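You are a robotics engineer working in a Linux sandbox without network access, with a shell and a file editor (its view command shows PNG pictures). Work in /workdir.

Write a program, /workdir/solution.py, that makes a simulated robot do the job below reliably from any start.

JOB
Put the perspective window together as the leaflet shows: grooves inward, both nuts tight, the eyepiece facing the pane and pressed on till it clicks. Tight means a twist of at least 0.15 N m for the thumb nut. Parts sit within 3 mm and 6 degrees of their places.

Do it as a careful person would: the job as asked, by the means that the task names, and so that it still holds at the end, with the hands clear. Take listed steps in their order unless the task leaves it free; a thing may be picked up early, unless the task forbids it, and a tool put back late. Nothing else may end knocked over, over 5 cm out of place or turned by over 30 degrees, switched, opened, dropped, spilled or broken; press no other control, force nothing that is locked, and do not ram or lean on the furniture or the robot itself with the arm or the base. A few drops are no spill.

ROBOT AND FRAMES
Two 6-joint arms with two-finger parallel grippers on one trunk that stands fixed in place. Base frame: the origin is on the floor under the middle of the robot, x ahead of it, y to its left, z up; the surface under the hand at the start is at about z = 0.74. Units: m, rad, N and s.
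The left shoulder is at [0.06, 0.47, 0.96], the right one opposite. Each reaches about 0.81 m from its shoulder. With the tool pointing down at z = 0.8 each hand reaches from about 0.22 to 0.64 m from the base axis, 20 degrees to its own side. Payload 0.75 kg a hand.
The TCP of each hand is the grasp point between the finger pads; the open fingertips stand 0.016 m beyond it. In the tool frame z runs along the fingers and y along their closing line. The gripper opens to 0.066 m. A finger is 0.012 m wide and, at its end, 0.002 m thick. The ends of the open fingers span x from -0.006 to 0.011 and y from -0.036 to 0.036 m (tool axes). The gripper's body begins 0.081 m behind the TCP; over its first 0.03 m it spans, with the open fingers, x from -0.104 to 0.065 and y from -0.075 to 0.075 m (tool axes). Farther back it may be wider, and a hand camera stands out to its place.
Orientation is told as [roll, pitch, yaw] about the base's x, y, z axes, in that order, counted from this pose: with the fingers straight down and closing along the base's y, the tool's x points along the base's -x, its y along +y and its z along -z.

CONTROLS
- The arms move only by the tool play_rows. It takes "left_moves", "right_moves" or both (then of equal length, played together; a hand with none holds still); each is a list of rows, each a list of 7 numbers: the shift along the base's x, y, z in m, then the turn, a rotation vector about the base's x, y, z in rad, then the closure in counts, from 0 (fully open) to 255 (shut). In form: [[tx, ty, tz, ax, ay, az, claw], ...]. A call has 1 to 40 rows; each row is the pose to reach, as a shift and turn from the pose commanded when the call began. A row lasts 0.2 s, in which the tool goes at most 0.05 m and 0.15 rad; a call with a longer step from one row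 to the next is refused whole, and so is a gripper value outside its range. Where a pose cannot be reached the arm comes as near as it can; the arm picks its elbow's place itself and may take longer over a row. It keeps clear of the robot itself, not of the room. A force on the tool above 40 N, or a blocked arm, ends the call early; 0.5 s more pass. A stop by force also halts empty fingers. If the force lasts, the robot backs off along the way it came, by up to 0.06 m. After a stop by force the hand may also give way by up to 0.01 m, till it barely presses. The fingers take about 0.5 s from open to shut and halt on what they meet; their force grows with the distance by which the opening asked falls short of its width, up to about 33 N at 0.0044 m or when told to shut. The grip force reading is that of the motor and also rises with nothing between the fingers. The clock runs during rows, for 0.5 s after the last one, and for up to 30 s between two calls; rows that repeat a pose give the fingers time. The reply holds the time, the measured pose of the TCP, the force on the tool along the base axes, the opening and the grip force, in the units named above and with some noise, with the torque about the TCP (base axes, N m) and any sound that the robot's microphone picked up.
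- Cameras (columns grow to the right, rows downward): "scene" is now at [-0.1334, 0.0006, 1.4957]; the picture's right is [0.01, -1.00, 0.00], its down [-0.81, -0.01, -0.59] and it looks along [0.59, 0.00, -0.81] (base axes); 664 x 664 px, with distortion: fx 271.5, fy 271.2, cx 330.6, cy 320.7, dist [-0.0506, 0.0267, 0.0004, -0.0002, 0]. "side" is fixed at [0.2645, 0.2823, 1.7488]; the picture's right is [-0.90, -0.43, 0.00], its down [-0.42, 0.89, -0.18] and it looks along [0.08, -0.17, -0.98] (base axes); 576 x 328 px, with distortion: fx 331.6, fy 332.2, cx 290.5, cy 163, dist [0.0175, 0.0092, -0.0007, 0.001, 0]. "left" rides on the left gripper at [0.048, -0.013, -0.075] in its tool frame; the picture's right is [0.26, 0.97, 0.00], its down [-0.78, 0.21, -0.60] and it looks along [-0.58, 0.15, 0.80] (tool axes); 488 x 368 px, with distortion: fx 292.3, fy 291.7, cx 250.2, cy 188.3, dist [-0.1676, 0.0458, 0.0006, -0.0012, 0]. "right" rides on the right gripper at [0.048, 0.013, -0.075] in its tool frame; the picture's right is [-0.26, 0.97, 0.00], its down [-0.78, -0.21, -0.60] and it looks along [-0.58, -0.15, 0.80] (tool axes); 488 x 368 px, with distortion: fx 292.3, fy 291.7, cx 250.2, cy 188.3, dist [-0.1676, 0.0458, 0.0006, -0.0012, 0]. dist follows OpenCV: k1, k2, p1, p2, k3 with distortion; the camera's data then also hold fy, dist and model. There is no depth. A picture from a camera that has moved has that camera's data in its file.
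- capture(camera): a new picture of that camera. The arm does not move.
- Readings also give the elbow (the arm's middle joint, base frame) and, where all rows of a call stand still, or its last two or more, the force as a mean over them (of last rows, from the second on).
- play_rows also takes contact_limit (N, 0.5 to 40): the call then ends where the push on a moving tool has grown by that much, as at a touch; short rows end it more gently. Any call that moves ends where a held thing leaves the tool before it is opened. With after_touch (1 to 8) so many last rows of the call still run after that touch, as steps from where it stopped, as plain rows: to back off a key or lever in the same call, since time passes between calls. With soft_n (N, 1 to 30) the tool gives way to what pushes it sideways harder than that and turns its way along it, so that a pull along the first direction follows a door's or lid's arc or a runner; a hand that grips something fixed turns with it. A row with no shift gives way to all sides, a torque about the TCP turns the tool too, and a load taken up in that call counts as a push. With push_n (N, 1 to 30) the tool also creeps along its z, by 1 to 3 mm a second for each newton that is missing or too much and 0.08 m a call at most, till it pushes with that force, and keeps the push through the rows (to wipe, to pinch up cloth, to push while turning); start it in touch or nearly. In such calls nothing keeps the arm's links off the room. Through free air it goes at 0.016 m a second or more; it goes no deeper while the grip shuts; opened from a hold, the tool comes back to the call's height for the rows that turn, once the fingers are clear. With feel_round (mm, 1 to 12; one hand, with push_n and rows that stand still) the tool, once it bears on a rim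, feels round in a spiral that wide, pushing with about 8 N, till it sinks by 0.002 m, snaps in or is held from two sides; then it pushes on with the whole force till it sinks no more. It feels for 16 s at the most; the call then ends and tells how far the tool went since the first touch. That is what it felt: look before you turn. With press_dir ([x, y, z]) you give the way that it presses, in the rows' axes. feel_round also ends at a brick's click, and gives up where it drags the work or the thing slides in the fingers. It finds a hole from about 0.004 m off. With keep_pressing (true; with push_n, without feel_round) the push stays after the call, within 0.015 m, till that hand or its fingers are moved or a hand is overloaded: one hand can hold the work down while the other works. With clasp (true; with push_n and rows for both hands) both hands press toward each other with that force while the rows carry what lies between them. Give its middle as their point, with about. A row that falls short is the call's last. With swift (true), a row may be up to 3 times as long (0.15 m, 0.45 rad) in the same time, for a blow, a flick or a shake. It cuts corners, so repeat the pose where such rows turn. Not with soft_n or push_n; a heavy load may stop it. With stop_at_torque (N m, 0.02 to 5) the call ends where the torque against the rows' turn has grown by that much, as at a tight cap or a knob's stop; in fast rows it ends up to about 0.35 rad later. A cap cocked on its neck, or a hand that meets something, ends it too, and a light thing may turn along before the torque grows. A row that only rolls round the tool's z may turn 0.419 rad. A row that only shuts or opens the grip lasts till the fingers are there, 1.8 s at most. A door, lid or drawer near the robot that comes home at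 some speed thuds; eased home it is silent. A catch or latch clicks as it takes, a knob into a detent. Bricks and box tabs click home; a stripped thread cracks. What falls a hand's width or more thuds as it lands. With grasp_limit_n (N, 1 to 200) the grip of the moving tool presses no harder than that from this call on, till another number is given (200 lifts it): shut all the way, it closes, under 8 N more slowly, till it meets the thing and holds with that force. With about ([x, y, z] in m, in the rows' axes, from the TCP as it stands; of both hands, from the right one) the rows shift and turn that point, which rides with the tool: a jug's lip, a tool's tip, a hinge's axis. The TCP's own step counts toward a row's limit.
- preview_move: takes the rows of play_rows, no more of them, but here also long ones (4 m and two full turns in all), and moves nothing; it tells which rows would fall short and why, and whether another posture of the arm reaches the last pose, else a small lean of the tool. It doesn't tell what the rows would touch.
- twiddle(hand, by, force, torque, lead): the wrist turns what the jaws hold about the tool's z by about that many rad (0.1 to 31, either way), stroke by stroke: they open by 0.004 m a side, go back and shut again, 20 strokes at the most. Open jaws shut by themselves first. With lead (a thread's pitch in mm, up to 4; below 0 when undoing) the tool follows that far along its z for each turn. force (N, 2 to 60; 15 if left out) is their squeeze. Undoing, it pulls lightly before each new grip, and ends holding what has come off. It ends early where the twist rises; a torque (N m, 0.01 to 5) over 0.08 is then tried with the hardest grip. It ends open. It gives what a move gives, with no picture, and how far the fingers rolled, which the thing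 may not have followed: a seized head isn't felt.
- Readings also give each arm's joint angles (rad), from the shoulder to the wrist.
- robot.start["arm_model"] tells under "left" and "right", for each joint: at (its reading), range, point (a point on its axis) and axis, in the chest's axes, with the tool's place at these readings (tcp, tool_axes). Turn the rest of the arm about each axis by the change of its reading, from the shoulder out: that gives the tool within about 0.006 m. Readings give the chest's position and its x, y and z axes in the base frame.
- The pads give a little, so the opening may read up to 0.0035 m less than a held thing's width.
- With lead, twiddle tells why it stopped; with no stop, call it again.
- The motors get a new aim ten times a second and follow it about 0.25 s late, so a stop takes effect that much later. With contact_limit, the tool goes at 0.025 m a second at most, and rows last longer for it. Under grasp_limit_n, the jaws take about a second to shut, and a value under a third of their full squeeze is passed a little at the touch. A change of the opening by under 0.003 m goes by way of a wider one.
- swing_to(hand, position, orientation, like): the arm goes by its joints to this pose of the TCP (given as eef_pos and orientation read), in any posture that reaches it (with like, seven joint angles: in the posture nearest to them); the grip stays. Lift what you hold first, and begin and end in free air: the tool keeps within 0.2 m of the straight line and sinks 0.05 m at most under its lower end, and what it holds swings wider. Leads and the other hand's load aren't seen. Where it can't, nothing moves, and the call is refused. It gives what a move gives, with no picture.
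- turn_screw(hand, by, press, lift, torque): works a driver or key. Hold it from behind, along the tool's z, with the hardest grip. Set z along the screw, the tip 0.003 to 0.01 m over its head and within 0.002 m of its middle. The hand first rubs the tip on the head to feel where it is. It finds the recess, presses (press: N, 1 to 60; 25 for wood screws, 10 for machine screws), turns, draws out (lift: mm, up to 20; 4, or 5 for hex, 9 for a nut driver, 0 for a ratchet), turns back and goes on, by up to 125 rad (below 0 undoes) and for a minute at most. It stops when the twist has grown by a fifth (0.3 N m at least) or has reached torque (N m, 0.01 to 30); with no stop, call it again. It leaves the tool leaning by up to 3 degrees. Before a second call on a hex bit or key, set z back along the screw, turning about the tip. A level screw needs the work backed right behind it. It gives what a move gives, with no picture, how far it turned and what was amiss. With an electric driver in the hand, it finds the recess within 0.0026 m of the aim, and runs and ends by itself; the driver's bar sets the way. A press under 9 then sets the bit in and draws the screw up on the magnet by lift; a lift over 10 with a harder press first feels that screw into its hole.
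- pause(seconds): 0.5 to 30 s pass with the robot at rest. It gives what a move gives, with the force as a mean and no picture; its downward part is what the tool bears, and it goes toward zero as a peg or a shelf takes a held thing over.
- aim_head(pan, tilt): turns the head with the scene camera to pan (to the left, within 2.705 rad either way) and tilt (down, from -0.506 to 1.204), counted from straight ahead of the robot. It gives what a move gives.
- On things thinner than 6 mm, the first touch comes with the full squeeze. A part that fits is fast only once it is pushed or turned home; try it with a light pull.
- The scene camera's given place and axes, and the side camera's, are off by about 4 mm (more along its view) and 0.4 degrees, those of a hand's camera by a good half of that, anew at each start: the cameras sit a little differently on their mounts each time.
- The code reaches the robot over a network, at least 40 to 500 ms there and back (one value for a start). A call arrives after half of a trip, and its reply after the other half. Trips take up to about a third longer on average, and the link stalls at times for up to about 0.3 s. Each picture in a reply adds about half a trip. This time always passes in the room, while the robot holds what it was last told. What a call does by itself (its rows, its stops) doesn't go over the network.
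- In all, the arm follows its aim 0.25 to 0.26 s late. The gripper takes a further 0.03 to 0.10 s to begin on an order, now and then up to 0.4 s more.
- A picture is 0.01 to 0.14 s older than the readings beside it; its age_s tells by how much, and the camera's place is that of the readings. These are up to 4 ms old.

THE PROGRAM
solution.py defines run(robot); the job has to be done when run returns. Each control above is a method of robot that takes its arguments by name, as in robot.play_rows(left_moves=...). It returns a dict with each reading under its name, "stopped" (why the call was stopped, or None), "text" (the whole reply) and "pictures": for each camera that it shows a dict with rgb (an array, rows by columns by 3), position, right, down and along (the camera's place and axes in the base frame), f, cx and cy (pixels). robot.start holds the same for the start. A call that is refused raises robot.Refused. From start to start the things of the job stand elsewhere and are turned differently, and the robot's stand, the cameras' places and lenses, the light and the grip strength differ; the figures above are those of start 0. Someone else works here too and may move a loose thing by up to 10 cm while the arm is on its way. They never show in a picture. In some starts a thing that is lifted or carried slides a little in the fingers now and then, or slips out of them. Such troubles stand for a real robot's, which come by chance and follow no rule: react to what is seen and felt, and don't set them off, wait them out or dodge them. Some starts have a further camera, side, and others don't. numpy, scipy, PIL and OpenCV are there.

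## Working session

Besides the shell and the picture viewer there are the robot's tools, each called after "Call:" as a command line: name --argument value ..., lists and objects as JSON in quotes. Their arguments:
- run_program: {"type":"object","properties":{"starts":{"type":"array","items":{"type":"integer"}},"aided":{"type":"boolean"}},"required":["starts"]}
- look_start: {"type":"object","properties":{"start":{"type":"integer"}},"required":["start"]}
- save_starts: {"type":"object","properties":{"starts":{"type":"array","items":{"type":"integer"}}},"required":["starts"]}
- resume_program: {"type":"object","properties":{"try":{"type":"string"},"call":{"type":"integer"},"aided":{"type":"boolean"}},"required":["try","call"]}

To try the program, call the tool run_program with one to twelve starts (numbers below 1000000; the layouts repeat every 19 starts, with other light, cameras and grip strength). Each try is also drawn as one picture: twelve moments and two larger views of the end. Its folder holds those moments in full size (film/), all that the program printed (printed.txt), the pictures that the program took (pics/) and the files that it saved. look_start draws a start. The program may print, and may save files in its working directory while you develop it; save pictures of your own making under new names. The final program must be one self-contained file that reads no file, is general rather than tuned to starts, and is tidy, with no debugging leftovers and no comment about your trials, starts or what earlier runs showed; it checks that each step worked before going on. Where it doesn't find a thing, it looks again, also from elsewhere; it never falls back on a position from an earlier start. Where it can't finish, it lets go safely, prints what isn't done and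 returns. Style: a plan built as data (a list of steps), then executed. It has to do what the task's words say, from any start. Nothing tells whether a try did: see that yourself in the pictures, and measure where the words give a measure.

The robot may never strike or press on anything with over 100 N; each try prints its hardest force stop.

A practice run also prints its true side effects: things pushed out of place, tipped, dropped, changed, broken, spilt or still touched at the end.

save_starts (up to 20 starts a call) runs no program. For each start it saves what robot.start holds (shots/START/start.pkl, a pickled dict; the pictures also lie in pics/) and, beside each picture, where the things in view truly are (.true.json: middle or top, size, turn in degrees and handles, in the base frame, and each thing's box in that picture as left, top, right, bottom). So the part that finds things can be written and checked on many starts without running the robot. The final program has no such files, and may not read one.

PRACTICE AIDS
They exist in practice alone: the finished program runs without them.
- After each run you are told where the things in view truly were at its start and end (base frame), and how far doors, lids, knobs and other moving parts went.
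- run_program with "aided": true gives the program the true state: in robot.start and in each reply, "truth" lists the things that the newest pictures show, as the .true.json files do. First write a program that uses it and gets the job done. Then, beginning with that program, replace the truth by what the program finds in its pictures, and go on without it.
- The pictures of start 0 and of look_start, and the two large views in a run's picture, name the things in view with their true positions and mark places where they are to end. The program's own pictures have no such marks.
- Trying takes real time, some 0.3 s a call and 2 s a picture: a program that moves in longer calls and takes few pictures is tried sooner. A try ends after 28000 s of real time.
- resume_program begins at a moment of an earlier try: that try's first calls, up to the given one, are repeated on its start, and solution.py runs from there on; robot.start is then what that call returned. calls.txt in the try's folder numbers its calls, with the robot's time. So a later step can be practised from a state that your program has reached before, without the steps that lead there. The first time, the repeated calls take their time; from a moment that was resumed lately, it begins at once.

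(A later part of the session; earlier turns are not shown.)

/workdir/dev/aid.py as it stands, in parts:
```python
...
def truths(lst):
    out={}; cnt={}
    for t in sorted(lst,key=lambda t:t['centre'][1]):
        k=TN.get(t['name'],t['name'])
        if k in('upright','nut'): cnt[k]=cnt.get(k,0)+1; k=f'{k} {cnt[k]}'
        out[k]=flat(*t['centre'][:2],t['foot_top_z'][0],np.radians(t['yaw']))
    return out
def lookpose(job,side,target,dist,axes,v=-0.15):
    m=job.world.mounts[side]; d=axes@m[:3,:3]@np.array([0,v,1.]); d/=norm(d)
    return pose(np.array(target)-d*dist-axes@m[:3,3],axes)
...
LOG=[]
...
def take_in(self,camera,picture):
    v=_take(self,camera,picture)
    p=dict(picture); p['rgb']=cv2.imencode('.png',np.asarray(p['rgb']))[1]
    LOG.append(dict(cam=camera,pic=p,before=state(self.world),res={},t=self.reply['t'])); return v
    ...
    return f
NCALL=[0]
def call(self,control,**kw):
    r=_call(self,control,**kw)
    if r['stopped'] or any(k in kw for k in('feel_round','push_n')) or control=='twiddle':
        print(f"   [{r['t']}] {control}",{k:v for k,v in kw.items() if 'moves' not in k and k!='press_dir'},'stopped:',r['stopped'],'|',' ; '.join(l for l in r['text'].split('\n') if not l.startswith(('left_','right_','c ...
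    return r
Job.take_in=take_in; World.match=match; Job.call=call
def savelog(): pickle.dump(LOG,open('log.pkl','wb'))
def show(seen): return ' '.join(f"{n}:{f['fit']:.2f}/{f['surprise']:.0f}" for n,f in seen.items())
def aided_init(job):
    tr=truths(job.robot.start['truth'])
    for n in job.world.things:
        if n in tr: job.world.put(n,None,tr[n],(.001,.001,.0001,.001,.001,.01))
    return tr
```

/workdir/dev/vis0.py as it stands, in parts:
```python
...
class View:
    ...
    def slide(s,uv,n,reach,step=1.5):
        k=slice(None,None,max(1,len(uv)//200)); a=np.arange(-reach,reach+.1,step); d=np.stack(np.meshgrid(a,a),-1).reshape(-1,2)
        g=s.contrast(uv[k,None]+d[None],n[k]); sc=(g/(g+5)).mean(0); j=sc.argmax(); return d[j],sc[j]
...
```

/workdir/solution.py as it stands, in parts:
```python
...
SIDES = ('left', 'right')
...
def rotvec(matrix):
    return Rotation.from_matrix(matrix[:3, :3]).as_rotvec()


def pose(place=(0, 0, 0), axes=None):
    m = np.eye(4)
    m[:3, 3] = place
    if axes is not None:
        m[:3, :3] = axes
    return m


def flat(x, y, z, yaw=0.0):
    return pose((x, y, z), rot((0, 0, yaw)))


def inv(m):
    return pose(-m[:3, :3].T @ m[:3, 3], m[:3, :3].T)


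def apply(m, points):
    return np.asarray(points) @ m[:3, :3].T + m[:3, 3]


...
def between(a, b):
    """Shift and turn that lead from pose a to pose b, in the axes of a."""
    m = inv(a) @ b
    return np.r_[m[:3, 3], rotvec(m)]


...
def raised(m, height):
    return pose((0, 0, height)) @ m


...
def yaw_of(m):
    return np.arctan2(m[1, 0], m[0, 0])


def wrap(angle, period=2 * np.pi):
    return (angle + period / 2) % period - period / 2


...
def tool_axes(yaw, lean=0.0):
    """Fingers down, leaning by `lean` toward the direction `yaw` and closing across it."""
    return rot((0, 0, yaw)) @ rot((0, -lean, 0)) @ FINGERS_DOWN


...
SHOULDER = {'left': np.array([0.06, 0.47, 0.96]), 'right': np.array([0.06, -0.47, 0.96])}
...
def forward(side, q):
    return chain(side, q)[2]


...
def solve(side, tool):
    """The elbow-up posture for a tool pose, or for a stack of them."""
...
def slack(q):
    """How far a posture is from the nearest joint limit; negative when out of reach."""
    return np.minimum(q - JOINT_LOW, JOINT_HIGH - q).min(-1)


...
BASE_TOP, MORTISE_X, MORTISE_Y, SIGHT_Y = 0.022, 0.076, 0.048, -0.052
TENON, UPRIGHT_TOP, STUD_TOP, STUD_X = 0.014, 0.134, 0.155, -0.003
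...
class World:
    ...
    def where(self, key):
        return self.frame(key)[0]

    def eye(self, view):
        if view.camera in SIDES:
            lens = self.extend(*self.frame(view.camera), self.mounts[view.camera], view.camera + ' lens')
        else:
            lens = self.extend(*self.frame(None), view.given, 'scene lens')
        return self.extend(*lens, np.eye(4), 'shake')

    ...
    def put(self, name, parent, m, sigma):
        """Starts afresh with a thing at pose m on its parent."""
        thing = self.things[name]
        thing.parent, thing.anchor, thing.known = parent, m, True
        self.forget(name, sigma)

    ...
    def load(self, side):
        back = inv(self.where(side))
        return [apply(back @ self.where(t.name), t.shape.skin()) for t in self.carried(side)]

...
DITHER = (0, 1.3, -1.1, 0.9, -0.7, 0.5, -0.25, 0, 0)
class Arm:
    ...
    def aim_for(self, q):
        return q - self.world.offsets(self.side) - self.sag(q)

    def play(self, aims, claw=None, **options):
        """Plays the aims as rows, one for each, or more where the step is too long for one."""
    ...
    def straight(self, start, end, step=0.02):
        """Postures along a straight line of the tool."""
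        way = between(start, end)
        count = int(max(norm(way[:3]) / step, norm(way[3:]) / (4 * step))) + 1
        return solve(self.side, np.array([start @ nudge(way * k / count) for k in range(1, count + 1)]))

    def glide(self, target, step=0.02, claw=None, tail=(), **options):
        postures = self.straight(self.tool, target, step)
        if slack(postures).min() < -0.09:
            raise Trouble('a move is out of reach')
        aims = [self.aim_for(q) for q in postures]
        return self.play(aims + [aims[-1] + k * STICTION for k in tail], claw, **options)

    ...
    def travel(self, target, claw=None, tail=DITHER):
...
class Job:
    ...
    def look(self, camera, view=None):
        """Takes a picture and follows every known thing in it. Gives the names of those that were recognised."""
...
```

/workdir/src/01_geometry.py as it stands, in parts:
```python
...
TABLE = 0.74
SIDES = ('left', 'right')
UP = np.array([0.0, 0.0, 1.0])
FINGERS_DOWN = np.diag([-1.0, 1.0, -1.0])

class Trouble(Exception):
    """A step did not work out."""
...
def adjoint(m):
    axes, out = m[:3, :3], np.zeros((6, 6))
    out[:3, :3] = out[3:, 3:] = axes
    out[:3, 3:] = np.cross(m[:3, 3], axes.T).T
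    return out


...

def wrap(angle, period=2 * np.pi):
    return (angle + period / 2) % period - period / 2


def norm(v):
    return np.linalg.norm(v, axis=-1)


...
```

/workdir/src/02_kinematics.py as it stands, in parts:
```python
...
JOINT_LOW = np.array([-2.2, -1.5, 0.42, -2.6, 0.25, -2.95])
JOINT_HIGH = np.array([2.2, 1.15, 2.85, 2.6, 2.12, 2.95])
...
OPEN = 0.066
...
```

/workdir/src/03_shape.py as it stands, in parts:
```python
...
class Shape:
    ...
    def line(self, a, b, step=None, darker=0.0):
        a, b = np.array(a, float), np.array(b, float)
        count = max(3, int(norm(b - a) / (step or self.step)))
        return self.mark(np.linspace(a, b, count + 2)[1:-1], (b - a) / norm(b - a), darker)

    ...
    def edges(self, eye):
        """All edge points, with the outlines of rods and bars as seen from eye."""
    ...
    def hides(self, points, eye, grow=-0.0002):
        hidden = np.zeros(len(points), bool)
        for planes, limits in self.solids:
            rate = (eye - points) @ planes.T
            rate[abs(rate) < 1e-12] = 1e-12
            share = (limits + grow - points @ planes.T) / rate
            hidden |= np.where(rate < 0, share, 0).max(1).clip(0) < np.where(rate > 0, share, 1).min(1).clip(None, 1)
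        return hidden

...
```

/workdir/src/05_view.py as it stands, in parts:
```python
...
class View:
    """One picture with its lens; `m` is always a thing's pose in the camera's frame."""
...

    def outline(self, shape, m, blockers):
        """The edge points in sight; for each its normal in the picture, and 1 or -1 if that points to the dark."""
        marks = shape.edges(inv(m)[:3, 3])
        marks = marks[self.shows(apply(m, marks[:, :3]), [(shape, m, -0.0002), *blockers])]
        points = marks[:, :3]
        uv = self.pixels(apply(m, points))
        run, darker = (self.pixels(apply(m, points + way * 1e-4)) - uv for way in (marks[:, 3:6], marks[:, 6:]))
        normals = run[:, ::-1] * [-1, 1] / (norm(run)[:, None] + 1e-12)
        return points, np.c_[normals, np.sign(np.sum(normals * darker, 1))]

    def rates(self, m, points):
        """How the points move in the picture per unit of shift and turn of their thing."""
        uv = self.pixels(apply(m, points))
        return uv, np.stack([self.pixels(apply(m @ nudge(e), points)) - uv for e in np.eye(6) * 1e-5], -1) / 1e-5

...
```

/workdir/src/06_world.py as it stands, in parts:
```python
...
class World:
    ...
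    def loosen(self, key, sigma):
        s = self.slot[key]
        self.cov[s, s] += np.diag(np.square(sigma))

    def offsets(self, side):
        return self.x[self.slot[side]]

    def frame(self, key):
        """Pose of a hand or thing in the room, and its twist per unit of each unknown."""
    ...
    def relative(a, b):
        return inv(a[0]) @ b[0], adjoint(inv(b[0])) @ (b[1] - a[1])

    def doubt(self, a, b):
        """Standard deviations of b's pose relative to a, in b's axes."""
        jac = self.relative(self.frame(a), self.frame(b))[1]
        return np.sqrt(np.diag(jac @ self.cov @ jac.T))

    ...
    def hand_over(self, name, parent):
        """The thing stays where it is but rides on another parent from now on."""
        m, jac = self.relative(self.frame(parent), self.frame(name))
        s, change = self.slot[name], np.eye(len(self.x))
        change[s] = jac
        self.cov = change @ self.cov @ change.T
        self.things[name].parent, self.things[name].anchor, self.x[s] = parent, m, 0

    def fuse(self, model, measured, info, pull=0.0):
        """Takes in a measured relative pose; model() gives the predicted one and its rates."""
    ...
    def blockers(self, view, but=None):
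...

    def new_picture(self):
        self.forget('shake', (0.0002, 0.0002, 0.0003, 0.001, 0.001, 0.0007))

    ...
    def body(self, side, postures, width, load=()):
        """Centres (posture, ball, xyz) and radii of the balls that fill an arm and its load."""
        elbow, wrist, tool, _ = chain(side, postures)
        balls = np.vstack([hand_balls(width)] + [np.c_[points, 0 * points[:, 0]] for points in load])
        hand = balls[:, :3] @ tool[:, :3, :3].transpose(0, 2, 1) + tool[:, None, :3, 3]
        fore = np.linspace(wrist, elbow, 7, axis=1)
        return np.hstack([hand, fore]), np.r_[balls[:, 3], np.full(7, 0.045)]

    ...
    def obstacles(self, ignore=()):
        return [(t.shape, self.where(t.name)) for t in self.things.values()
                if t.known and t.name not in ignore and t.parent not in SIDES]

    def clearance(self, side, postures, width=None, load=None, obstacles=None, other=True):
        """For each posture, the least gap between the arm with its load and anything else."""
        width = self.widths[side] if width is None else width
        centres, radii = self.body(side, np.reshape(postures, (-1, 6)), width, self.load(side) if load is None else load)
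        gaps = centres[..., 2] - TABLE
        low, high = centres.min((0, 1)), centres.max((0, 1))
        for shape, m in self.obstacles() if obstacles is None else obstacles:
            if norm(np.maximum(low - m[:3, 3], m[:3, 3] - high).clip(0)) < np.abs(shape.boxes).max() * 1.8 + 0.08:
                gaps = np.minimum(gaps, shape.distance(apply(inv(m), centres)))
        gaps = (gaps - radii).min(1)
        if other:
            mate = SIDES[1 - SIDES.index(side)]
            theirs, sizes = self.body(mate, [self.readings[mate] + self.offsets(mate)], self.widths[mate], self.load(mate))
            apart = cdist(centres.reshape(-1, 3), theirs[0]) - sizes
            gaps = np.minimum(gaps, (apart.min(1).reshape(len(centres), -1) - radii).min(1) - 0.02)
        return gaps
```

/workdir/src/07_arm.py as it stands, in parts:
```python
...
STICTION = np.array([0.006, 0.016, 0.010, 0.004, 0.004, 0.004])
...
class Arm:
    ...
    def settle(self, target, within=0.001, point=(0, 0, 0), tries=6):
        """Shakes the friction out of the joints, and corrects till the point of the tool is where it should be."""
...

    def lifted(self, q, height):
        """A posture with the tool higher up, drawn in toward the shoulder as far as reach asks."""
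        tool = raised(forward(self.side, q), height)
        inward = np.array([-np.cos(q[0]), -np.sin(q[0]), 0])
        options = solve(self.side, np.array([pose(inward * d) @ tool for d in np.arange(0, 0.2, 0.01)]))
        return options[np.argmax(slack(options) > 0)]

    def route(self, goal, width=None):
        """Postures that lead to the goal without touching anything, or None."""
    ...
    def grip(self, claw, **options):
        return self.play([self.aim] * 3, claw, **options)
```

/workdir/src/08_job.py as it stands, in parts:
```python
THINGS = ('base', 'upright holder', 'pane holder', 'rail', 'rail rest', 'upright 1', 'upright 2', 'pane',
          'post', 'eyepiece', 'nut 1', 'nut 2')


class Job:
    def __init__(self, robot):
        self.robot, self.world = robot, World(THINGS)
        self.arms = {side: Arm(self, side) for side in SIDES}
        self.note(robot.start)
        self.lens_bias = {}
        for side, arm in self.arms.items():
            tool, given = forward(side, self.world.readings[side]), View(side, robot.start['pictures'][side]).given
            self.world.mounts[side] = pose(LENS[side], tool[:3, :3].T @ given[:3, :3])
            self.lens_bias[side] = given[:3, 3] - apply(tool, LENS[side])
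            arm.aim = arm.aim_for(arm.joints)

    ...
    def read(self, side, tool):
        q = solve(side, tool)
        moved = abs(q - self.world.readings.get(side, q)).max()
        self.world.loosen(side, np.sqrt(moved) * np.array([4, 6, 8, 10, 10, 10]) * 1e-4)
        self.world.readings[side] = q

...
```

View /workdir/runs/012_start0/film.png

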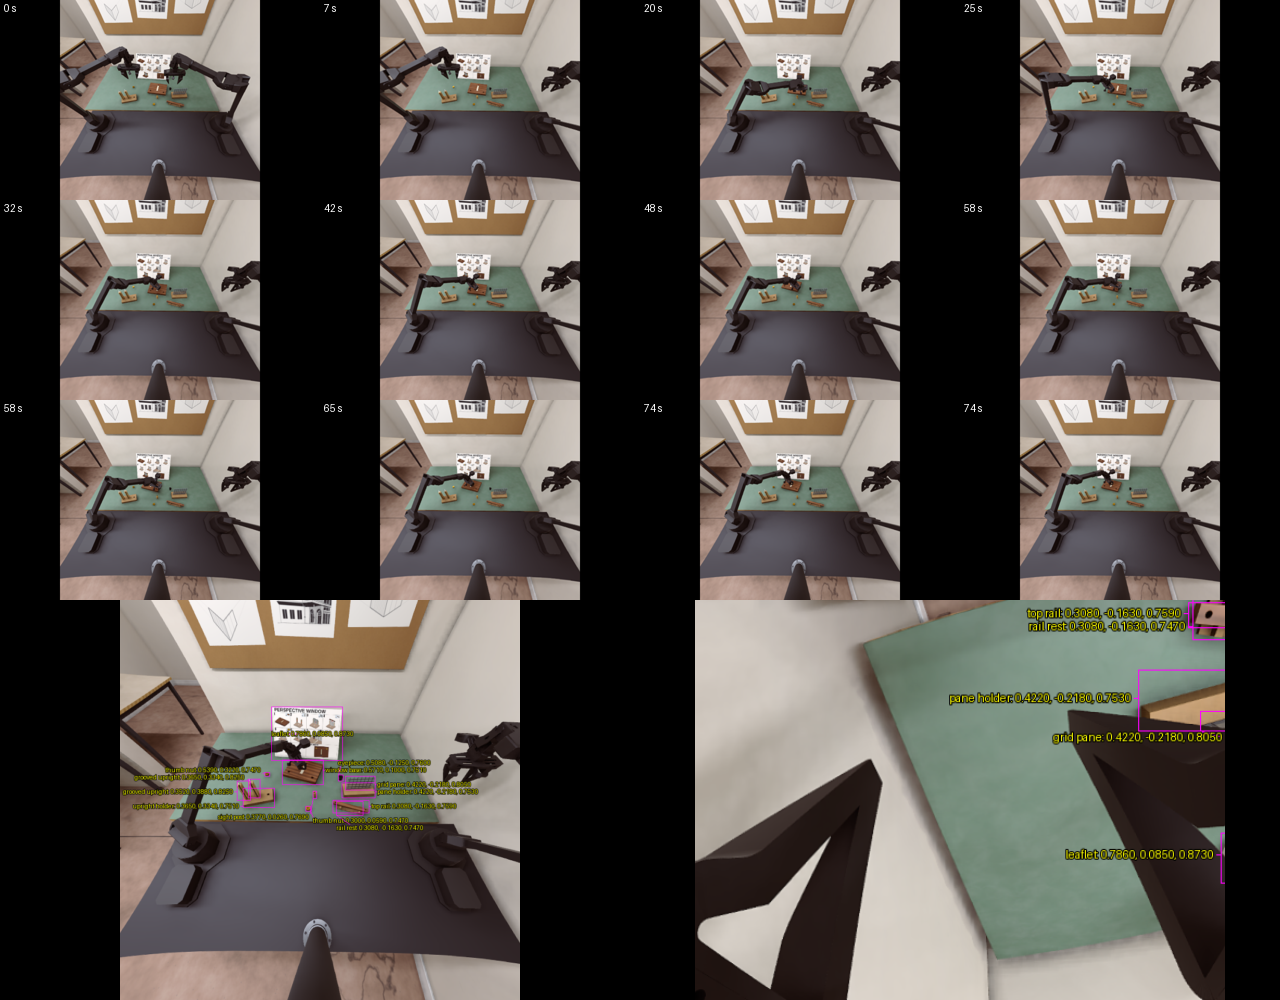

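```bash
cd /workdir; python -c "
import cv2,glob,numpy as np
fs=sorted(glob.glob('runs/012_start0/film/*.png'))[4:10]
ims=[cv2.resize(cv2.imread(f)[200:380,220:440],None,fx=2,fy=2,interpolation=cv2.INTER_CUBIC) for f in fs]
for i,f in zip(ims,fs): cv2.putText(i,f.split('/')[-1],(3,14),0,.5,(0,255,255),1)
cv2.imwrite('/tmp/m.png',np.vstack([np.hstack(ims[:3]),np.hstack(ims[3:])]))
print(cv2.imread(fs[0]).shape)"
```

```text
(400, 640, 3)
```

View /tmp/m.png

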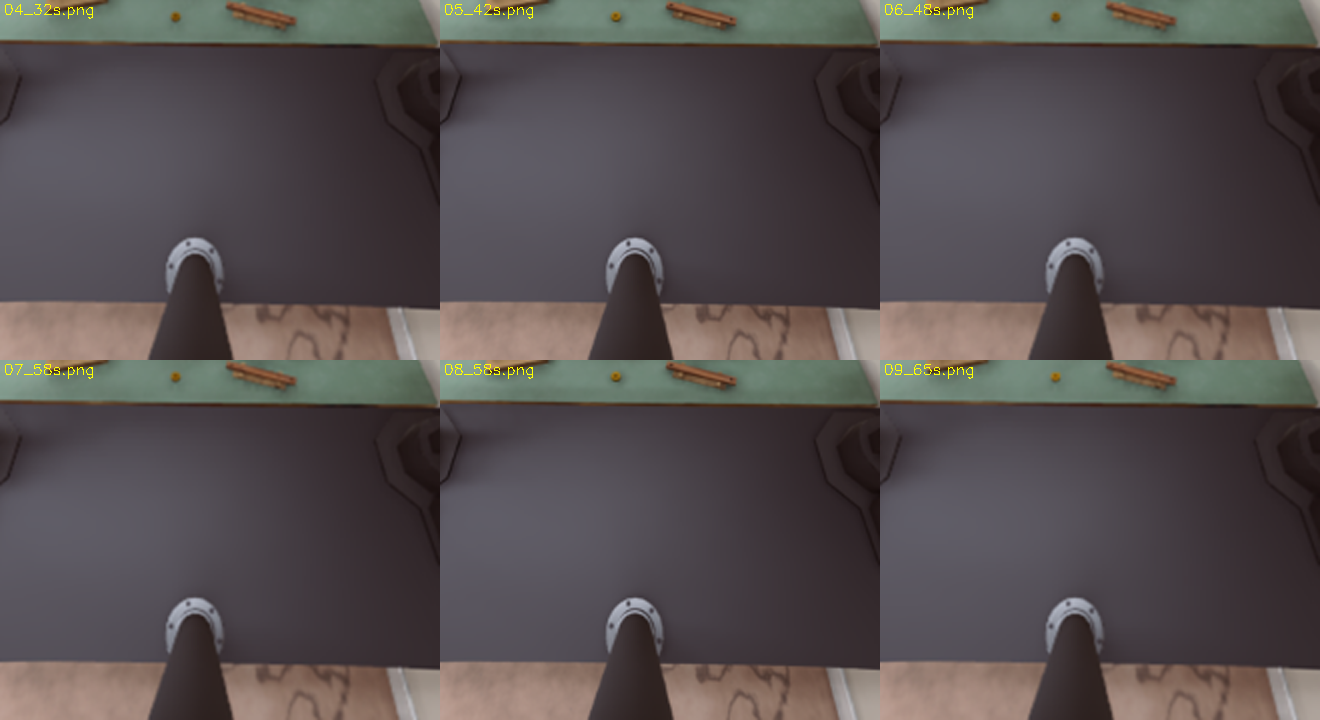

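```bash
cd /workdir; python -c "
import cv2,glob,numpy as np
fs=sorted(glob.glob('runs/012_start0/film/*.png'))[4:10]
ims=[cv2.resize(cv2.imread(f)[110:220,250:390],None,fx=3,fy=3,interpolation=cv2.INTER_CUBIC) for f in fs]
for i,f in zip(ims,fs): cv2.putText(i,f.split('/')[-1],(3,14),0,.5,(0,255,255),1)
cv2.imwrite('/tmp/m.png',np.vstack([np.hstack(ims[:3]),np.hstack(ims[3:])]))"
```

```text
(no output)
```

View /tmp/m.png

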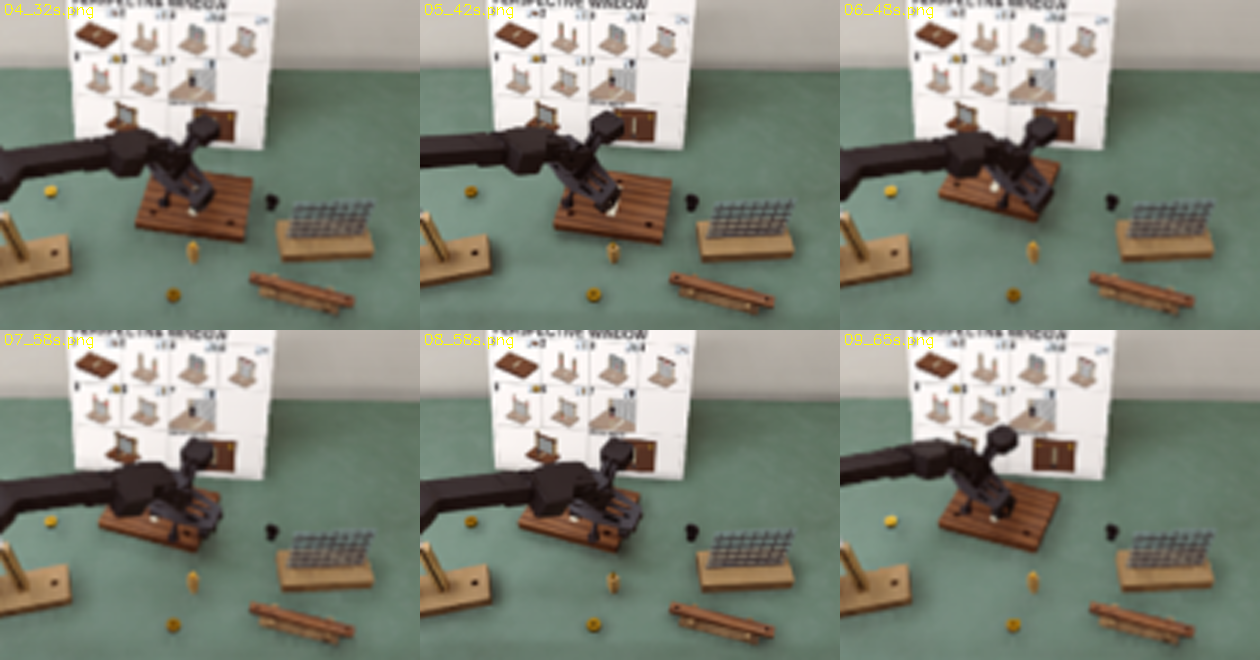

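```bash
cd /workdir
cat > dev/x3.py <<'E'
def run(robot):
  try:
    job=Job(robot); w=job.world; tr=aided_init(job); L,R=job.arms['left'],job.arms['right']
    for s in SIDES: job.look(s,job.take_in(s,robot.start['pictures'][s]))
    R.travel(pose((0.25,-0.5,1.05),tool_axes(0,0)))
    def base():
        t=truths(robot.capture(camera='scene')['truth'])['base']; w.put('base',None,t,(.001,.001,.0001,.001,.001,.01)); return t
    B=w.where('base'); az=np.arctan2(*(B[:3,3]-SHOULDER['left'])[1::-1])
    for dy in (-.8,.8,0):
        L.travel(lookpose(job,'left',B[:3,3],.26,tool_axes(az+dy,.35))); job.look('left')
    for F,claw,off,mv in ((6,255,(0,0),(-.03,0)),(12,255,(0,0),(0,.04)),(20,255,(0,0),(0,-.04)),(12,255,(-.055,0),(0,.05)),(12,0,(0,0),(-.03,0.)),(20,0,(0,0),(.03,0)),(12,255,(-.055,0),(0,.06))):
        B=base(); p=B[:3,3]+[*off,.022]; az=np.arctan2(*(p-SHOULDER['left'])[1::-1])
        for lean in np.arange(0,1,.1):
            g=pose(p,tool_axes(az,lean))@pose((0,0,-.016)); g=raised(g,.003)
            if min(slack(solve('left',m)) for m in(raised(g,.03),pose((*mv,0))@g))>.1: break
        L.travel(raised(g,.03),claw); L.glide(raised(g,.002),tail=DITHER)
        r=L.play([L.aim]*10,push_n=F,press_dir=[0,0,-1]); t0=L.tool; f0=r['left_force']
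        aims=[L.aim+q-solve('left',g) for q in L.straight(g,pose((*mv,0))@g,.005)]
        r=L.play(aims+aims[-1:]*2,push_n=F,press_dir=[0,0,-1]); t1=L.tool; f1=r['left_force']
        L.aim=L.aim_for(L.joints); L.glide(raised(L.tool,.06))
        t=base(); print('F',F,'claw',claw,'lean',lean,'sank',(t0[:3,3]-g[:3,3])*1000,f0,f1,'\n  tool moved',(t1[:3,3]-t0[:3,3])*1000,'point moved',(apply(t@inv(B),p)-p)*1000,np.degrees(wrap(yaw_of(t)-yaw_of(B))))
  finally: savelog()
E
cat src/*.py dev/aid.py dev/x3.py > solution.py
python - <<'E'
import json,glob
for s in range(19):
    t=json.load(open(glob.glob(f'/workdir/shots/{s}/pics/*side.true.json')[0]))
    t=t if isinstance(t,list) else t.get('things',t)
    b=[x for x in t if x['name']=='window base']
    print(s,[(x['centre'][:2],x['yaw']) for x in b],end=' | ')
E
```

```text
0 [([0.512, 0.025], 81.0)] | 1 [([0.484, -0.031], 68.0)] | 2 [([0.525, -0.036], -21.0)] | 3 [([0.444, 0.099], -83.0)] | 4 [([0.521, -0.043], 123.0)] | 5 [([0.459, 0.129], -16.0)] | 6 [([0.4, -0.013], 96.0)] | 7 [([0.447, 0.043], 48.0)] | 8 [([0.488, 0.001], -170.0)] | 9 [([0.489, -0.027], -79.0)] | 10 [([0.499, -0.076], -89.0)] | 11 [([0.446, -0.016], -179.0)] | 12 [([0.526, -0.01], -179.0)] | 13 [([0.515, -0.078], -90.0)] | 14 [([0.466, -0.087], 68.0)] | 15 [([0.485, -0.069], 36.0)] | 16 [([0.466, 0.118], -97.0)] | 17 [([0.491, -0.102], -78.0)] | 18 [([0.523, -0.036], 79.0)] | 
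```

Call:
run_program --starts '[12]' --aided true

```text
start 12: the program ran to its end; ended at 122 s after 56 calls; force stops 0; side effects: none; picture: runs/013_start12/film.png
truly, at the start (base frame, m): window base middle [0.526, -0.01, 0.751], turned -179.0 degrees; grooved upright middle [0.309, 0.298, 0.825], turned -143.0 degrees; grooved upright middle [0.342, 0.254, 0.825], turned -143.0 degrees; grid pane middle [0.465, -0.352, 0.805], turned -63.0 degrees; top rail middle [0.334, -0.323, 0.759], turned -90.0 degrees; sight post middle [0.459, -0.132, 0.769], turned -90.0 degrees; thumb nut middle [0.351, 0.014, 0.747], turned 52.0 degrees; thumb nut middle [0.469, 0.332, 0.747], turned -21.0 degrees; eyepiece middle [0.281, -0.242, 0.76], turned -165.0 degrees; pane holder middle [0.465, -0.352, 0.753], turned -63.0 degrees; rail rest middle [0.334, -0.323, 0.747], turned -90.0 degrees; upright holder middle [0.342, 0.254, 0.751], turned -53.0 degrees
truly, at the end (base frame, m): window base middle [0.504, 0.019, 0.751], turned 176.0 degrees; grooved upright middle [0.309, 0.298, 0.825], turned -143.0 degrees; grooved upright middle [0.342, 0.254, 0.825], turned -143.0 degrees; grid pane middle [0.465, -0.352, 0.805], turned -63.0 degrees; top rail middle [0.334, -0.323, 0.759], turned -90.0 degrees; sight post middle [0.459, -0.132, 0.769], turned -90.0 degrees; thumb nut middle [0.351, 0.014, 0.747], turned 52.0 degrees; thumb nut middle [0.469, 0.332, 0.747], turned -21.0 degrees; eyepiece middle [0.281, -0.242, 0.76], turned -165.0 degrees; upright holder middle [0.342, 0.254, 0.751], turned -53.0 degrees; leaflet middle [0.761, -0.098, 0.873], turned -85.0 degrees; rail rest middle [0.334, -0.323, 0.747], turned -90.0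 degrees; pane holder middle [0.465, -0.352, 0.753], turned -63.0 degrees
   [33.5] play_rows {'push_n': 6} stopped: None | 
   [35.9] play_rows {'push_n': 6} stopped: None | 
F 6 claw 255 lean 0.5 sank [ 3.9 -4.4 -0.6] [-7.0, 7.3, 8.4] [11.3, -7.4, 7.1] 
  tool moved [-11.8   4.6   0.2] point moved [-4.  1.  0.] 0.0
   [46.9] play_rows {'push_n': 12} stopped: None | 
   [49.9] play_rows {'push_n': 12} stopped: None | 
F 12 claw 255 lean 0.4 sank [ 0.7 -6.1 -1.6] [-10.1, 10.3, 13.6] [6.6, -12.4, 13.4] 
  tool moved [-6.6 15.9 -0. ] point moved [-2. 13.  0.] -0.9999999999999887
   [60.9] play_rows {'push_n': 20} stopped: None | 
   [63.9] play_rows {'push_n': 20} stopped: None | 
F 20 claw 255 lean 0.6000000000000001 sank [13.2  4.4 -0. ] [-9.1, 10.2, 19.8] [-8.6, 12.3, 21.8] 
  tool moved [ 13.4 -29.9  -0. ] point moved [-3. -7.  0.] 0.0
   [75.2] play_rows {'push_n': 12} stopped: None | 
   [78.3] play_rows {'push_n': 12} stopped: None | 
F 12 claw 255 lean 0.2 sank [-11.6  -9.5  -3.1] [-10.1, 10.3, 13.6] [4.3, -14.0, 13.9] 
  tool moved [-6.  27.2  0.1] point moved [-4.9 10.9  0. ] -3.000000000000017
   [89.6] play_rows {'push_n': 12} stopped: None | 
   [92.1] play_rows {'push_n': 12} stopped: None | 
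F 12 claw 0 lean 0.30000000000000004 sank [ 4.7  1.5 -2.7] [-7.7, 7.5, 13.2] [11.3, -7.4, 13.9] 
  tool moved [-9.3  3.8  0.5] point moved [-12.   3.   0.] -1.0000000000000142
   [102.8] play_rows {'push_n': 20} stopped: None | 
   [105.2] play_rows {'push_n': 20} stopped: None | 
F 20 claw 0 lean 0.4 sank [ -3.1 -10.8  -1.7] [-10.5, 10.6, 20.6] [-10.8, 6.4, 21.0] 
  tool moved [ 19.7 -11.2  -0.1] point moved [7. 3. 0.] 3.000000000000017
   [116.5] play_rows {'push_n': 12} stopped: None | 
   [120.0] play_rows {'push_n': 12} stopped: None | 
F 12 claw 255 lean 0.1 sank [ 4.8  1.3 -4.1] [3.1, -1.8, 14.4] [6.0, -13.5, 14.7] 
  tool moved [-8.4 33.5 -0.1] point moved [-2.9 10.9  0. ] -3.000000000000017
```

```bash
cd /workdir
cat > dev/x4.py <<'E'
def both(job,paths,**opt):
    rows={}
    for s,aims in paths.items():
        a=job.arms[s]; start=forward(s,a.aim)
        rows[s+'_moves']=[[*map(float, m[:3, 3] - start[:3, 3]), *map(float, rotvec(m[:3, :3] @ start[:3, :3].T)), a.claw] for m in forward(s,np.array(aims))]
        a.aim=aims[-1]
    return job.call('play_rows',**rows,**opt)
def run(robot):
  try:
    job=Job(robot); w=job.world; tr=aided_init(job); L,R=job.arms['left'],job.arms['right']
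    for s in SIDES: job.look(s,job.take_in(s,robot.start['pictures'][s]))
    def base():
        t=truths(robot.capture(camera='scene')['truth'])['base']; w.put('base',None,t,(.001,.001,.0001,.001,.001,.01)); return t
    B=w.where('base')
    for s,o in (SIDES,SIDES[::-1]):
      job.arms[o].travel(pose((0.3,SHOULDER[o][1]*.7,1.05),tool_axes(0,0)))
      az=np.arctan2(*(B[:3,3]-SHOULDER[s])[1::-1])
      for dy in (-.8,.8,0):
        job.arms[s].travel(lookpose(job,s,B[:3,3],.26,tool_axes(az+dy,.35))); job.look(s)
    R.travel(pose((0.3,-.3,1.05),tool_axes(0,0)))
    for F,mv,da in ((6,(-.06,0.02),.35),(6,(0,0.02),.5)):
        B=base()
        ax=np.eye(3)[np.argmax(abs(B[1,:2]))]; half=ax@[.105,.078,0]; ax=ax*np.sign(B[1,:3]@ax)
        def at(s,M,gap,z=0.0):
            p=apply(M,ax*(half+gap)*(1 if s=='left' else -1))+[0,0,.008+z]; az=np.arctan2(*(p-SHOULDER[s])[1::-1])
            return pose(p,tool_axes(az,.45))@pose((0,0,-.016))
        for s,a in job.arms.items():
            a.travel(at(s,B,.02,.04),255); a.glide(at(s,B,.02),tail=DITHER); a.aim+=(a.joints-solve(s,at(s,B,.02)))*.8
        r=both(job,{s:[a.aim_for(solve(s,at(s,B,g))) for g in (.015,.01,.005,.003,.003)] for s,a in job.arms.items()})
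        T=pose((*mv,0))@B@flat(0,0,0,da)
        Ms=[B]*6+[pose((*(np.array(mv)*k),0))@B@flat(0,0,0,da*k) for k in np.linspace(0,1,16)]+[T]*3
        r=both(job,{s:[a.aim_for(solve(s,at(s,M,.003))) for M in Ms] for s,a in job.arms.items()},clasp=True,push_n=F)
        print([(between(at(s,T,.003),a.tool)[:3]*1000,r[s+'_force']) for s,a in job.arms.items()])
        for a in job.arms.values(): a.aim=a.aim_for(a.joints)
        both(job,{s:[a.aim_for(solve(s,at(s,T,g,z))) for g,z in ((.015,0),(.025,.01),(.03,.04),(.04,.07))] for s,a in job.arms.items()})
        t=base(); print('asked',np.array(mv)*1000,np.degrees(da),'moved',(t[:3,3]-B[:3,3])*1000,np.degrees(wrap(yaw_of(t)-yaw_of(B))))
  finally: savelog()
E
cat src/*.py dev/aid.py dev/x4.py > solution.py
```

```text
(no output)
```

Call:
run_program --starts '[8]' --aided true

```text
start 8: the program crashed; ended at 72 s after 26 calls; force stops 0; side effects: none; picture: runs/014_start8/film.png
truly, at the start (base frame, m): window base middle [0.488, 0.001, 0.751], turned -170.0 degrees; grooved upright middle [0.516, 0.338, 0.825], turned -146.0 degrees; grooved upright middle [0.547, 0.292, 0.825], turned -146.0 degrees; grid pane middle [0.447, -0.337, 0.805], turned -55.0 degrees; top rail middle [0.281, -0.2, 0.759], turned -91.0 degrees; sight post middle [0.3, 0.097, 0.769], turned -70.0 degrees; thumb nut middle [0.339, 0.5, 0.747], turned 14.0 degrees; thumb nut middle [0.432, 0.134, 0.747], turned 133.0 degrees; eyepiece middle [0.499, -0.175, 0.76], turned -48.0 degrees; upright holder middle [0.547, 0.292, 0.751], turned -56.0 degrees; rail rest middle [0.281, -0.2, 0.747], turned -91.0 degrees
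truly, at the end (base frame, m): window base middle [0.413, 0.032, 0.751], turned -152.0 degrees; grooved upright middle [0.516, 0.338, 0.825], turned -146.0 degrees; grooved upright middle [0.547, 0.292, 0.825], turned -146.0 degrees; grid pane middle [0.447, -0.337, 0.805], turned -55.0 degrees; top rail middle [0.281, -0.2, 0.759], turned -91.0 degrees; sight post middle [0.3, 0.097, 0.769], turned -70.0 degrees; thumb nut middle [0.339, 0.5, 0.747], turned 14.0 degrees; thumb nut middle [0.425, 0.141, 0.747], turned 134.0 degrees; eyepiece middle [0.499, -0.175, 0.76], turned -48.0 degrees; rail rest middle [0.281, -0.2, 0.747], turned -91.0 degrees; upright holder middle [0.547, 0.292, 0.751], turned -56.0 degrees; pane holder middle [0.447, -0.337, 0.753], turned -55.0 degrees; leaflet middle [0.79, 0.041, 0.873], turned -83.0 degrees
   [67.7] play_rows {'clasp': True, 'push_n': 6} stopped: None | 
[(array([-21.7,   3.3,  14.7]), [-3.6, 11.3, 4.7]), (array([-17.8, -30.7,   1.1]), [-1.7, -21.2, 6.1])]
asked [-60.  20.] 20.05352282957881 moved [-75.  31.   0.] 18.0
Traceback (most recent call last):
  File "solution.py", line 930, in run
    a.travel(at(s,B,.02,.04),255); a.glide(at(s,B,.02),tail=DITHER); a.aim+=(a.joints-solve(s,at(s,B,.02)))*.8
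                                   ~~~~~~~^^^^^^^^^^^^^^^^^^^^^^^^^
  File "solution.py", line 740, in glide
    raise Trouble('a move is out of reach')
<run_path>.Trouble: a move is out of reach
```

```bash
cd /workdir
python - <<'E'
import re
p='/workdir/src/06_world.py'; s=open(p).read()
s=s.replace('''    def offsets(self, side):''','''    def unsettle(self, name, about, sigma):
        """A thing may have shifted and turned by sigma, in the axes and about the origin of a pose in the room."""
        s, lever = self.slot[name], adjoint(inv(self.where(name)) @ about)
        self.cov[s, s] += lever @ np.diag(np.square(sigma)) @ lever.T

    def offsets(self, side):''')
s=s.replace('''    def new_picture(self):''','''    def foresee(self, view, q, name, against):
        """The variances of a thing's pose against another after a picture from the posture q."""
        side, now = view.camera, self.readings[view.camera]
        wanted = self.relative(self.frame(against), self.frame(name))[1]
        self.readings[side], cov = q - self.offsets(side), self.cov
        for key in {name, against} & set(self.things):
            m, jac = self.relative(self.eye(view), self.frame(key))
            points, normals = view.outline(self.things[key].shape, m, self.blockers(view, key), 3)
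            if len(points) > 10:
                rows = np.einsum('ni,nij->nj', normals[:, :2], view.rates(m, points)[1])
                info = rows.T @ rows / (0.25 + len(rows) / 120)
                cov = cov - cov @ jac.T @ np.linalg.solve(np.eye(6) + info @ jac @ cov @ jac.T, info @ jac @ cov)
        self.readings[side] = now
        return np.diag(wanted @ cov @ wanted.T)

    def new_picture(self):''')
s=s.replace('''    def clearance(self, side, postures, width=None, load=None, obstacles=None, other=True):
        """For each posture, the least gap between the arm with its load and anything else."""''','''    def clearance(self, side, postures, width=None, load=None, obstacles=None, other=None):
        """For each posture, the least gap between the arm with its load and anything else.

        `other` holds the postures of the other arm to keep away from; its present one if left out.
        """''')
s=s.replace('''        if other:
            mate = SIDES[1 - SIDES.index(side)]
            theirs, sizes = self.body(mate, [self.readings[mate] + self.offsets(mate)], self.widths[mate], self.load(mate))
            apart = cdist(centres.reshape(-1, 3), theirs[0]) - sizes
''','''        mate = MATE[side]
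        for q in [self.readings[mate] + self.offsets(mate)] if other is None else other:
            theirs, sizes = self.body(mate, [q], self.widths[mate], self.load(mate))
            apart = cdist(centres.reshape(-1, 3), theirs[0]) - sizes
''')
open(p,'w').write(s)
p='/workdir/src/05_view.py'; s=open(p).read()
s=s.replace("def outline(self, shape, m, blockers):","def outline(self, shape, m, blockers, every=1):").replace("marks = shape.edges(inv(m)[:3, 3])\n","marks = shape.edges(inv(m)[:3, 3])[::every]\n")
open(p,'w').write(s)
p='/workdir/src/01_geometry.py'; s=open(p).read()
s=s.replace("SIDES = ('left', 'right')\n","SIDES = ('left', 'right')\nMATE = {'left': 'right', 'right': 'left'}\n")
s=s.replace('''def wrap(''','''def bearing(way):
    return np.arctan2(way[1], way[0])


def wrap(''')
open(p,'w').write(s)
p='/workdir/src/02_kinematics.py'; s=open(p).read()
s=s.rstrip('\n')+'''


def strain(q):
    """A cost that grows as a posture nears its limits, and is infinite beyond them."""
    gaps = np.minimum(q - JOINT_LOW, JOINT_HIGH - q)
    cost = np.sum((1 - gaps / [0.3, 0.3, 0.5, 0.3, 0.35, 0.3]).clip(0) ** 2, -1) + 0.1 * q[..., 3] ** 2 + 0.02 * q[..., 5] ** 2
    return np.where(gaps.min(-1) > 0, cost, np.inf)


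'''
open(p,'w').write(s)
p='/workdir/src/03_shape.py'; s=open(p).read()
s=s.replace('''        hidden = np.zeros(len(points), bool)
        for planes''','''        hidden = np.zeros(len(points), bool)
        for planes''')
open(p,'w').write(s)
p='/workdir/src/08_job.py'; s=open(p).read()
s=s.replace('''        self.lens_bias = {}
        for side, arm in self.arms.items():
            tool, given = forward(side, self.world.readings[side]), View(side, robot.start['pictures'][side]).given
''','''        self.lens_bias, self.views = {}, {side: View(side, robot.start['pictures'][side]) for side in SIDES}
        for side, arm in self.arms.items():
            tool, given = forward(side, self.world.readings[side]), self.views[side].given
''')
s=s.rstrip('\n')+'''

    def park(self, side):
        self.arms[side].travel(pose(PARKED[side], tool_axes(0.0)), tail=())

    def go(self, side, target, claw=None, **options):
        """Travels to a pose; the other arm makes way if it has to."""
        goal = solve(side, target)
        if self.world.clearance(side, goal, obstacles=())[0] < 0.015 or self.arms[side].route(goal) is None:
            self.park(MATE[side])
        self.arms[side].travel(target, claw, **options)

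    def viewpoints(self, side, spot):
        """Postures from which a hand's camera looks at a spot."""
        mount, toward, tools = self.world.mount(side), bearing(spot - SHOULDER[side]), []
        for turn, lean in itertools.product(np.arange(-1.5, 1.6, 0.5), (-0.3, 0.0, 0.3, 0.6)):
            for axes in (tool_axes(toward + turn, lean), tool_axes(toward + turn + np.pi, -lean - 0.9)):
                ray = axes @ mount[:3, :3] @ [0, -0.2, 1]
                tools += [pose(spot - ray / norm(ray) * far - axes @ mount[:3, 3], axes) for far in (0.15, 0.2, 0.26, 0.34)]
        postures = solve(side, np.array(tools))
        return postures[slack(postures) > 0.03]

    def inspect(self, side, name, against, spot=(0, 0, 0), other=None):
        """Looks at a spot of a thing from where that tells most about its pose against a hand or another thing."""
        world, arm = self.world, self.arms[side]
        postures = np.vstack([arm.joints, self.viewpoints(side, apply(world.where(name), spot))])
        postures = postures[world.clearance(side, postures, other=other) > 0.025]
        world.new_picture()
        costs = [np.sqrt(world.foresee(self.views[side], q, name, against) @ [1, 1, 0.3, 0.002, 0.002, 0.002])
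                 * (1 + 0.1 * norm(q - arm.joints)) for q in postures]
        for q in postures[np.argsort(costs)[:8]]:
            if abs(q - arm.joints).max() < 1e-6:
                return self.look(side)
            if arm.route(q) is not None:
                arm.travel(forward(side, q), tail=(0, 0))
                return self.look(side)
        return {}


'''
s=s.replace("class Job:","PARKED = {'left': (0.3, 0.42, 1.08), 'right': (0.3, -0.42, 1.08)}\n\n\nclass Job:").replace("'nut 2')\n\n\nPARKED","'nut 2')\nPARKED")
open(p,'w').write(s)
E
cat > src/09_hands.py <<'E'
# ---------------------------------------------------------------- taking hold

class Handling:
    """How a kind of part is held, and how far it must rise to come free of its rest and of its seat."""

    def __init__(self, height, depth, width, sides, turns, lift, entry):
        self.height, self.depth, self.width = height, depth, width
        self.sides, self.turns, self.lift, self.entry = sides, turns, lift, entry

    def holds(self, leans):
        """Tool poses in the part's frame."""
        return np.array([pose((0, 0, self.height), tool_axes(2 * np.pi * k / self.sides, lean)) @ pose((0, 0, -self.depth))
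                         for k in range(self.sides) for lean in leans])


HANDLING = {'upright': Handling(0.108, 0.002, 0.020, 4, 1, 0.014, TENON),
            'pane': Handling(0.108, 0.004, 0.004, 2, 2, 0.020, 0.120),
            'rail': Handling(0.005, 0.006, 0.020, 2, 2, 0.0, 0.021),
            'nut': Handling(0.0115, 0.009, 0.025, 16, 16, 0.0, 0.011),
            'post': Handling(0.036, 0.005, 0.016, 4, 4, 0.0, TENON),
            'eyepiece': Handling(0.029, 0.008, 0.006, 2, 2, 0.0, 0.010)}
RESTS = {'upright': 'upright holder', 'pane': 'pane holder', 'rail': 'rail rest'}
LEANS = np.arange(-0.9, 0.91, 0.15)


def claw_for(width):
    return int(np.clip(255 * (1 - width / OPEN), 0, 255))


def hover_height(name, world):
    """How far above its hold the hand is clear of the part."""
    thing = world.things[name]
    return np.max(thing.shape.boxes, (0, 1))[2] - HANDLING[thing.kind].height + 0.035


def choose_hold(world, name, seat, sides=SIDES):
    """The easiest way to carry a part to its seat: cost, arm, hold and the seat as turned for it."""
    kind = world.things[name].kind
    how, start, options = HANDLING[kind], world.where(name), []
    holds = how.holds([0.0] if kind == 'nut' else LEANS)
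    seats = np.array([seat @ flat(0, 0, 0, 2 * np.pi * k / how.turns) for k in range(how.turns)])
    for side in sides:
        taking = np.max([strain(solve(side, raised(start, h) @ holds)) for h in (0, hover_height(name, world))], 0)
        giving = np.max([strain(solve(side, raised(seats, h)[:, None] @ holds)) for h in (0, how.entry + 0.02)], 0)
        costs = 0.5 * taking + giving + 1.5 * (1 + holds[:, 2, 2])
        options += [(costs[k, i], side, holds[i], seats[k]) for k, i in zip(*np.nonzero(np.isfinite(costs)))]
    others, width = world.obstacles([name]), min(how.width + 0.024, OPEN)
    for cost, side, hold, end in sorted(options, key=lambda o: o[0])[:120]:
        postures = solve(side, np.array([raised(m @ hold, h) for m in (start, end) for h in (0, 0.02, 0.04)]))
        if world.clearance(side, postures, width, (), others, ()).min() > -0.001:
            return cost, side, hold, end
    return None


def pick(job, name, side, hold):
    world, arm = job.world, job.arms[side]
    kind = world.things[name].kind
    how, claw = HANDLING[kind], claw_for(HANDLING[kind].width + 0.024)
    job.go(side, raised(world.where(name) @ hold, hover_height(name, world)), claw)
    if name not in job.look(side):
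        raise Trouble('the %s is not where it was' % name)
    arm.glide(raised(world.where(name) @ hold, 0.008), step=0.012)
    arm.settle(world.where(name) @ hold, 0.0012)
    arm.grip(255)
    if abs(arm.width - how.width + 0.0015) > 0.003:
        raise Trouble('the fingers did not close on the %s' % name)
    world.unsettle(name, arm.tool, (0.0007, 0.002, 0.0005, 0.02, 0.01, 0.03))
    world.hand_over(name, side)
    centre_in_fingers(world, name, hold)
    if kind in RESTS:
        for thing in world.things.values():
            if thing.parent is None and RESTS[kind] in (thing.name, RESTS.get(thing.kind)):
                world.loosen(thing.name, (0.002, 0.002, 0, 0, 0, 0.02))
    arm.rise(how.lift + 0.025)


def centre_in_fingers(world, name, hold):
    """Flat pads put a part midway between them and square to them."""
    side = world.things[name].parent
    world.fuse(lambda: world.relative(world.frame(name), world.frame(side)), hold,
               np.diag(1 / np.square([1, 0.0005, 1, 0.01, 10, 10 if name.startswith('nut') else 0.01])))


E
python - <<'E'
p='/workdir/src/07_arm.py'; s=open(p).read()
s=s.replace('''    def lifted(self''','''    def slide(self, target, step=0.004, **options):
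        """Goes along a straight line, leading each joint by its friction so that the tool keeps to the line."""
        postures = self.straight(self.tool, target, step)
        lead = np.clip((postures[-1] - self.joints) / STICTION * 2, -1, 1) * STICTION * 0.8
        aims = [self.aim_for(q) + lead for q in [self.joints, *postures]]
        return self.play(aims + aims[-1:], **options)

    def rise(self, height):
        return self.slide(raised(self.tool, height))

    def lifted(self''')
open(p,'w').write(s)
p='/workdir/dev/aid.py'; s=open(p).read()
s=s.replace("    r=_call(self,control,**kw)\n","    r=_call(self,control,**kw)\n    CALLS.append(dict(c=control,kw=kw,aim={s:a.aim.copy() for s,a in self.arms.items()},rd=dict(self.world.readings),r={k:v for k,v in r.items() if k not in('pictures','truth')}))\n")
s=s.replace("NCALL=[0]","CALLS=[]").replace("def savelog(): pickle.dump(LOG,open('log.pkl','wb'))","def savelog(): pickle.dump(LOG,open('log.pkl','wb')); pickle.dump(CALLS,open('calls.pkl','wb'))")
open(p,'w').write(s)
E
cat > dev/x5.py <<'E'
def rel(job,name,seat): return between(job.world.where('base')@seat,job.world.where(name))*1000
def truerel(job,name,seat):
    t=truths(job.robot.capture(camera='scene')['truth']); k=name.rstrip(' 12')
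    return min((between(t['base']@seat,m)*1000 for n,m in t.items() if n.startswith(k)),key=lambda d:norm(d[:3]))
def run(robot):
  try:
    job=Job(robot); w=job.world; tr=aided_init(job); L,R=job.arms['left'],job.arms['right']
    for s in SIDES: job.look(s,job.take_in(s,robot.start['pictures'][s]))
    for s in SIDES:
        job.park(MATE[s])
        for k in range(2): print(s,show(job.inspect(s,'base',s)))
    job.park('right')
    for name,seat in (('upright 1',flat(-MORTISE_X,MORTISE_Y,.008,0)),('upright 2',flat(MORTISE_X,MORTISE_Y,.008,np.pi))):
        cost,side,hold,end=choose_hold(w,name,w.where('base')@seat); arm=job.arms[side]
        print(name,side,round(cost,2),hold[:3,2])
        print(show(job.inspect(side,name,side,(0,0,.1))))
        pick(job,name,side,hold); print('width',arm.width); print(show(job.look(side)),between(hold,inv(w.where(name))@arm.tool)*1000)
        def goal(h): return raised(w.where('base')@seat,h)@inv(w.where(name))@arm.tool
        job.go(side,goal(.014+.012)); print(show(job.look(side)),rel(job,name,seat),w.doubt('base',name)*1000)
        print(show(job.inspect(MATE[side],name,'base',(0,0,.02))),rel(job,name,seat),w.doubt('base',name)*1000)
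        tip=(inv(arm.tool)@w.where(name))[:3,3]
        print('miss',arm.settle(goal(.014+.003),.0006,tip)*1000)
        for s in SIDES: print(show(job.look(s)),rel(job,name,seat),w.doubt('base',name)*1000)
        r=arm.play([arm.aim]*3,push_n=8,press_dir=[0,0,-1],feel_round=4); print(rel(job,name,seat),r['left_force'])
        w.unsettle(name,arm.tool,(.001,.0003,.001,.005,.02,.005)); w.loosen('base',(.002,.002,0,0,0,.01))
        for s in SIDES: print(show(job.look(s)),rel(job,name,seat))
        arm.aim=arm.aim_for(arm.joints)
        arm.grip(claw_for(.045)); w.hand_over(name,'base'); w.loosen(name,(.001,.001,.002,.02,.02,.02)); arm.rise(.07)
        print(show(job.look(MATE[side])),rel(job,name,seat),'true',truerel(job,name,seat))
  finally: savelog()
E
cat src/*.py dev/aid.py dev/x5.py > solution.py; python -c "import solution"
```

```text
(no output)
```

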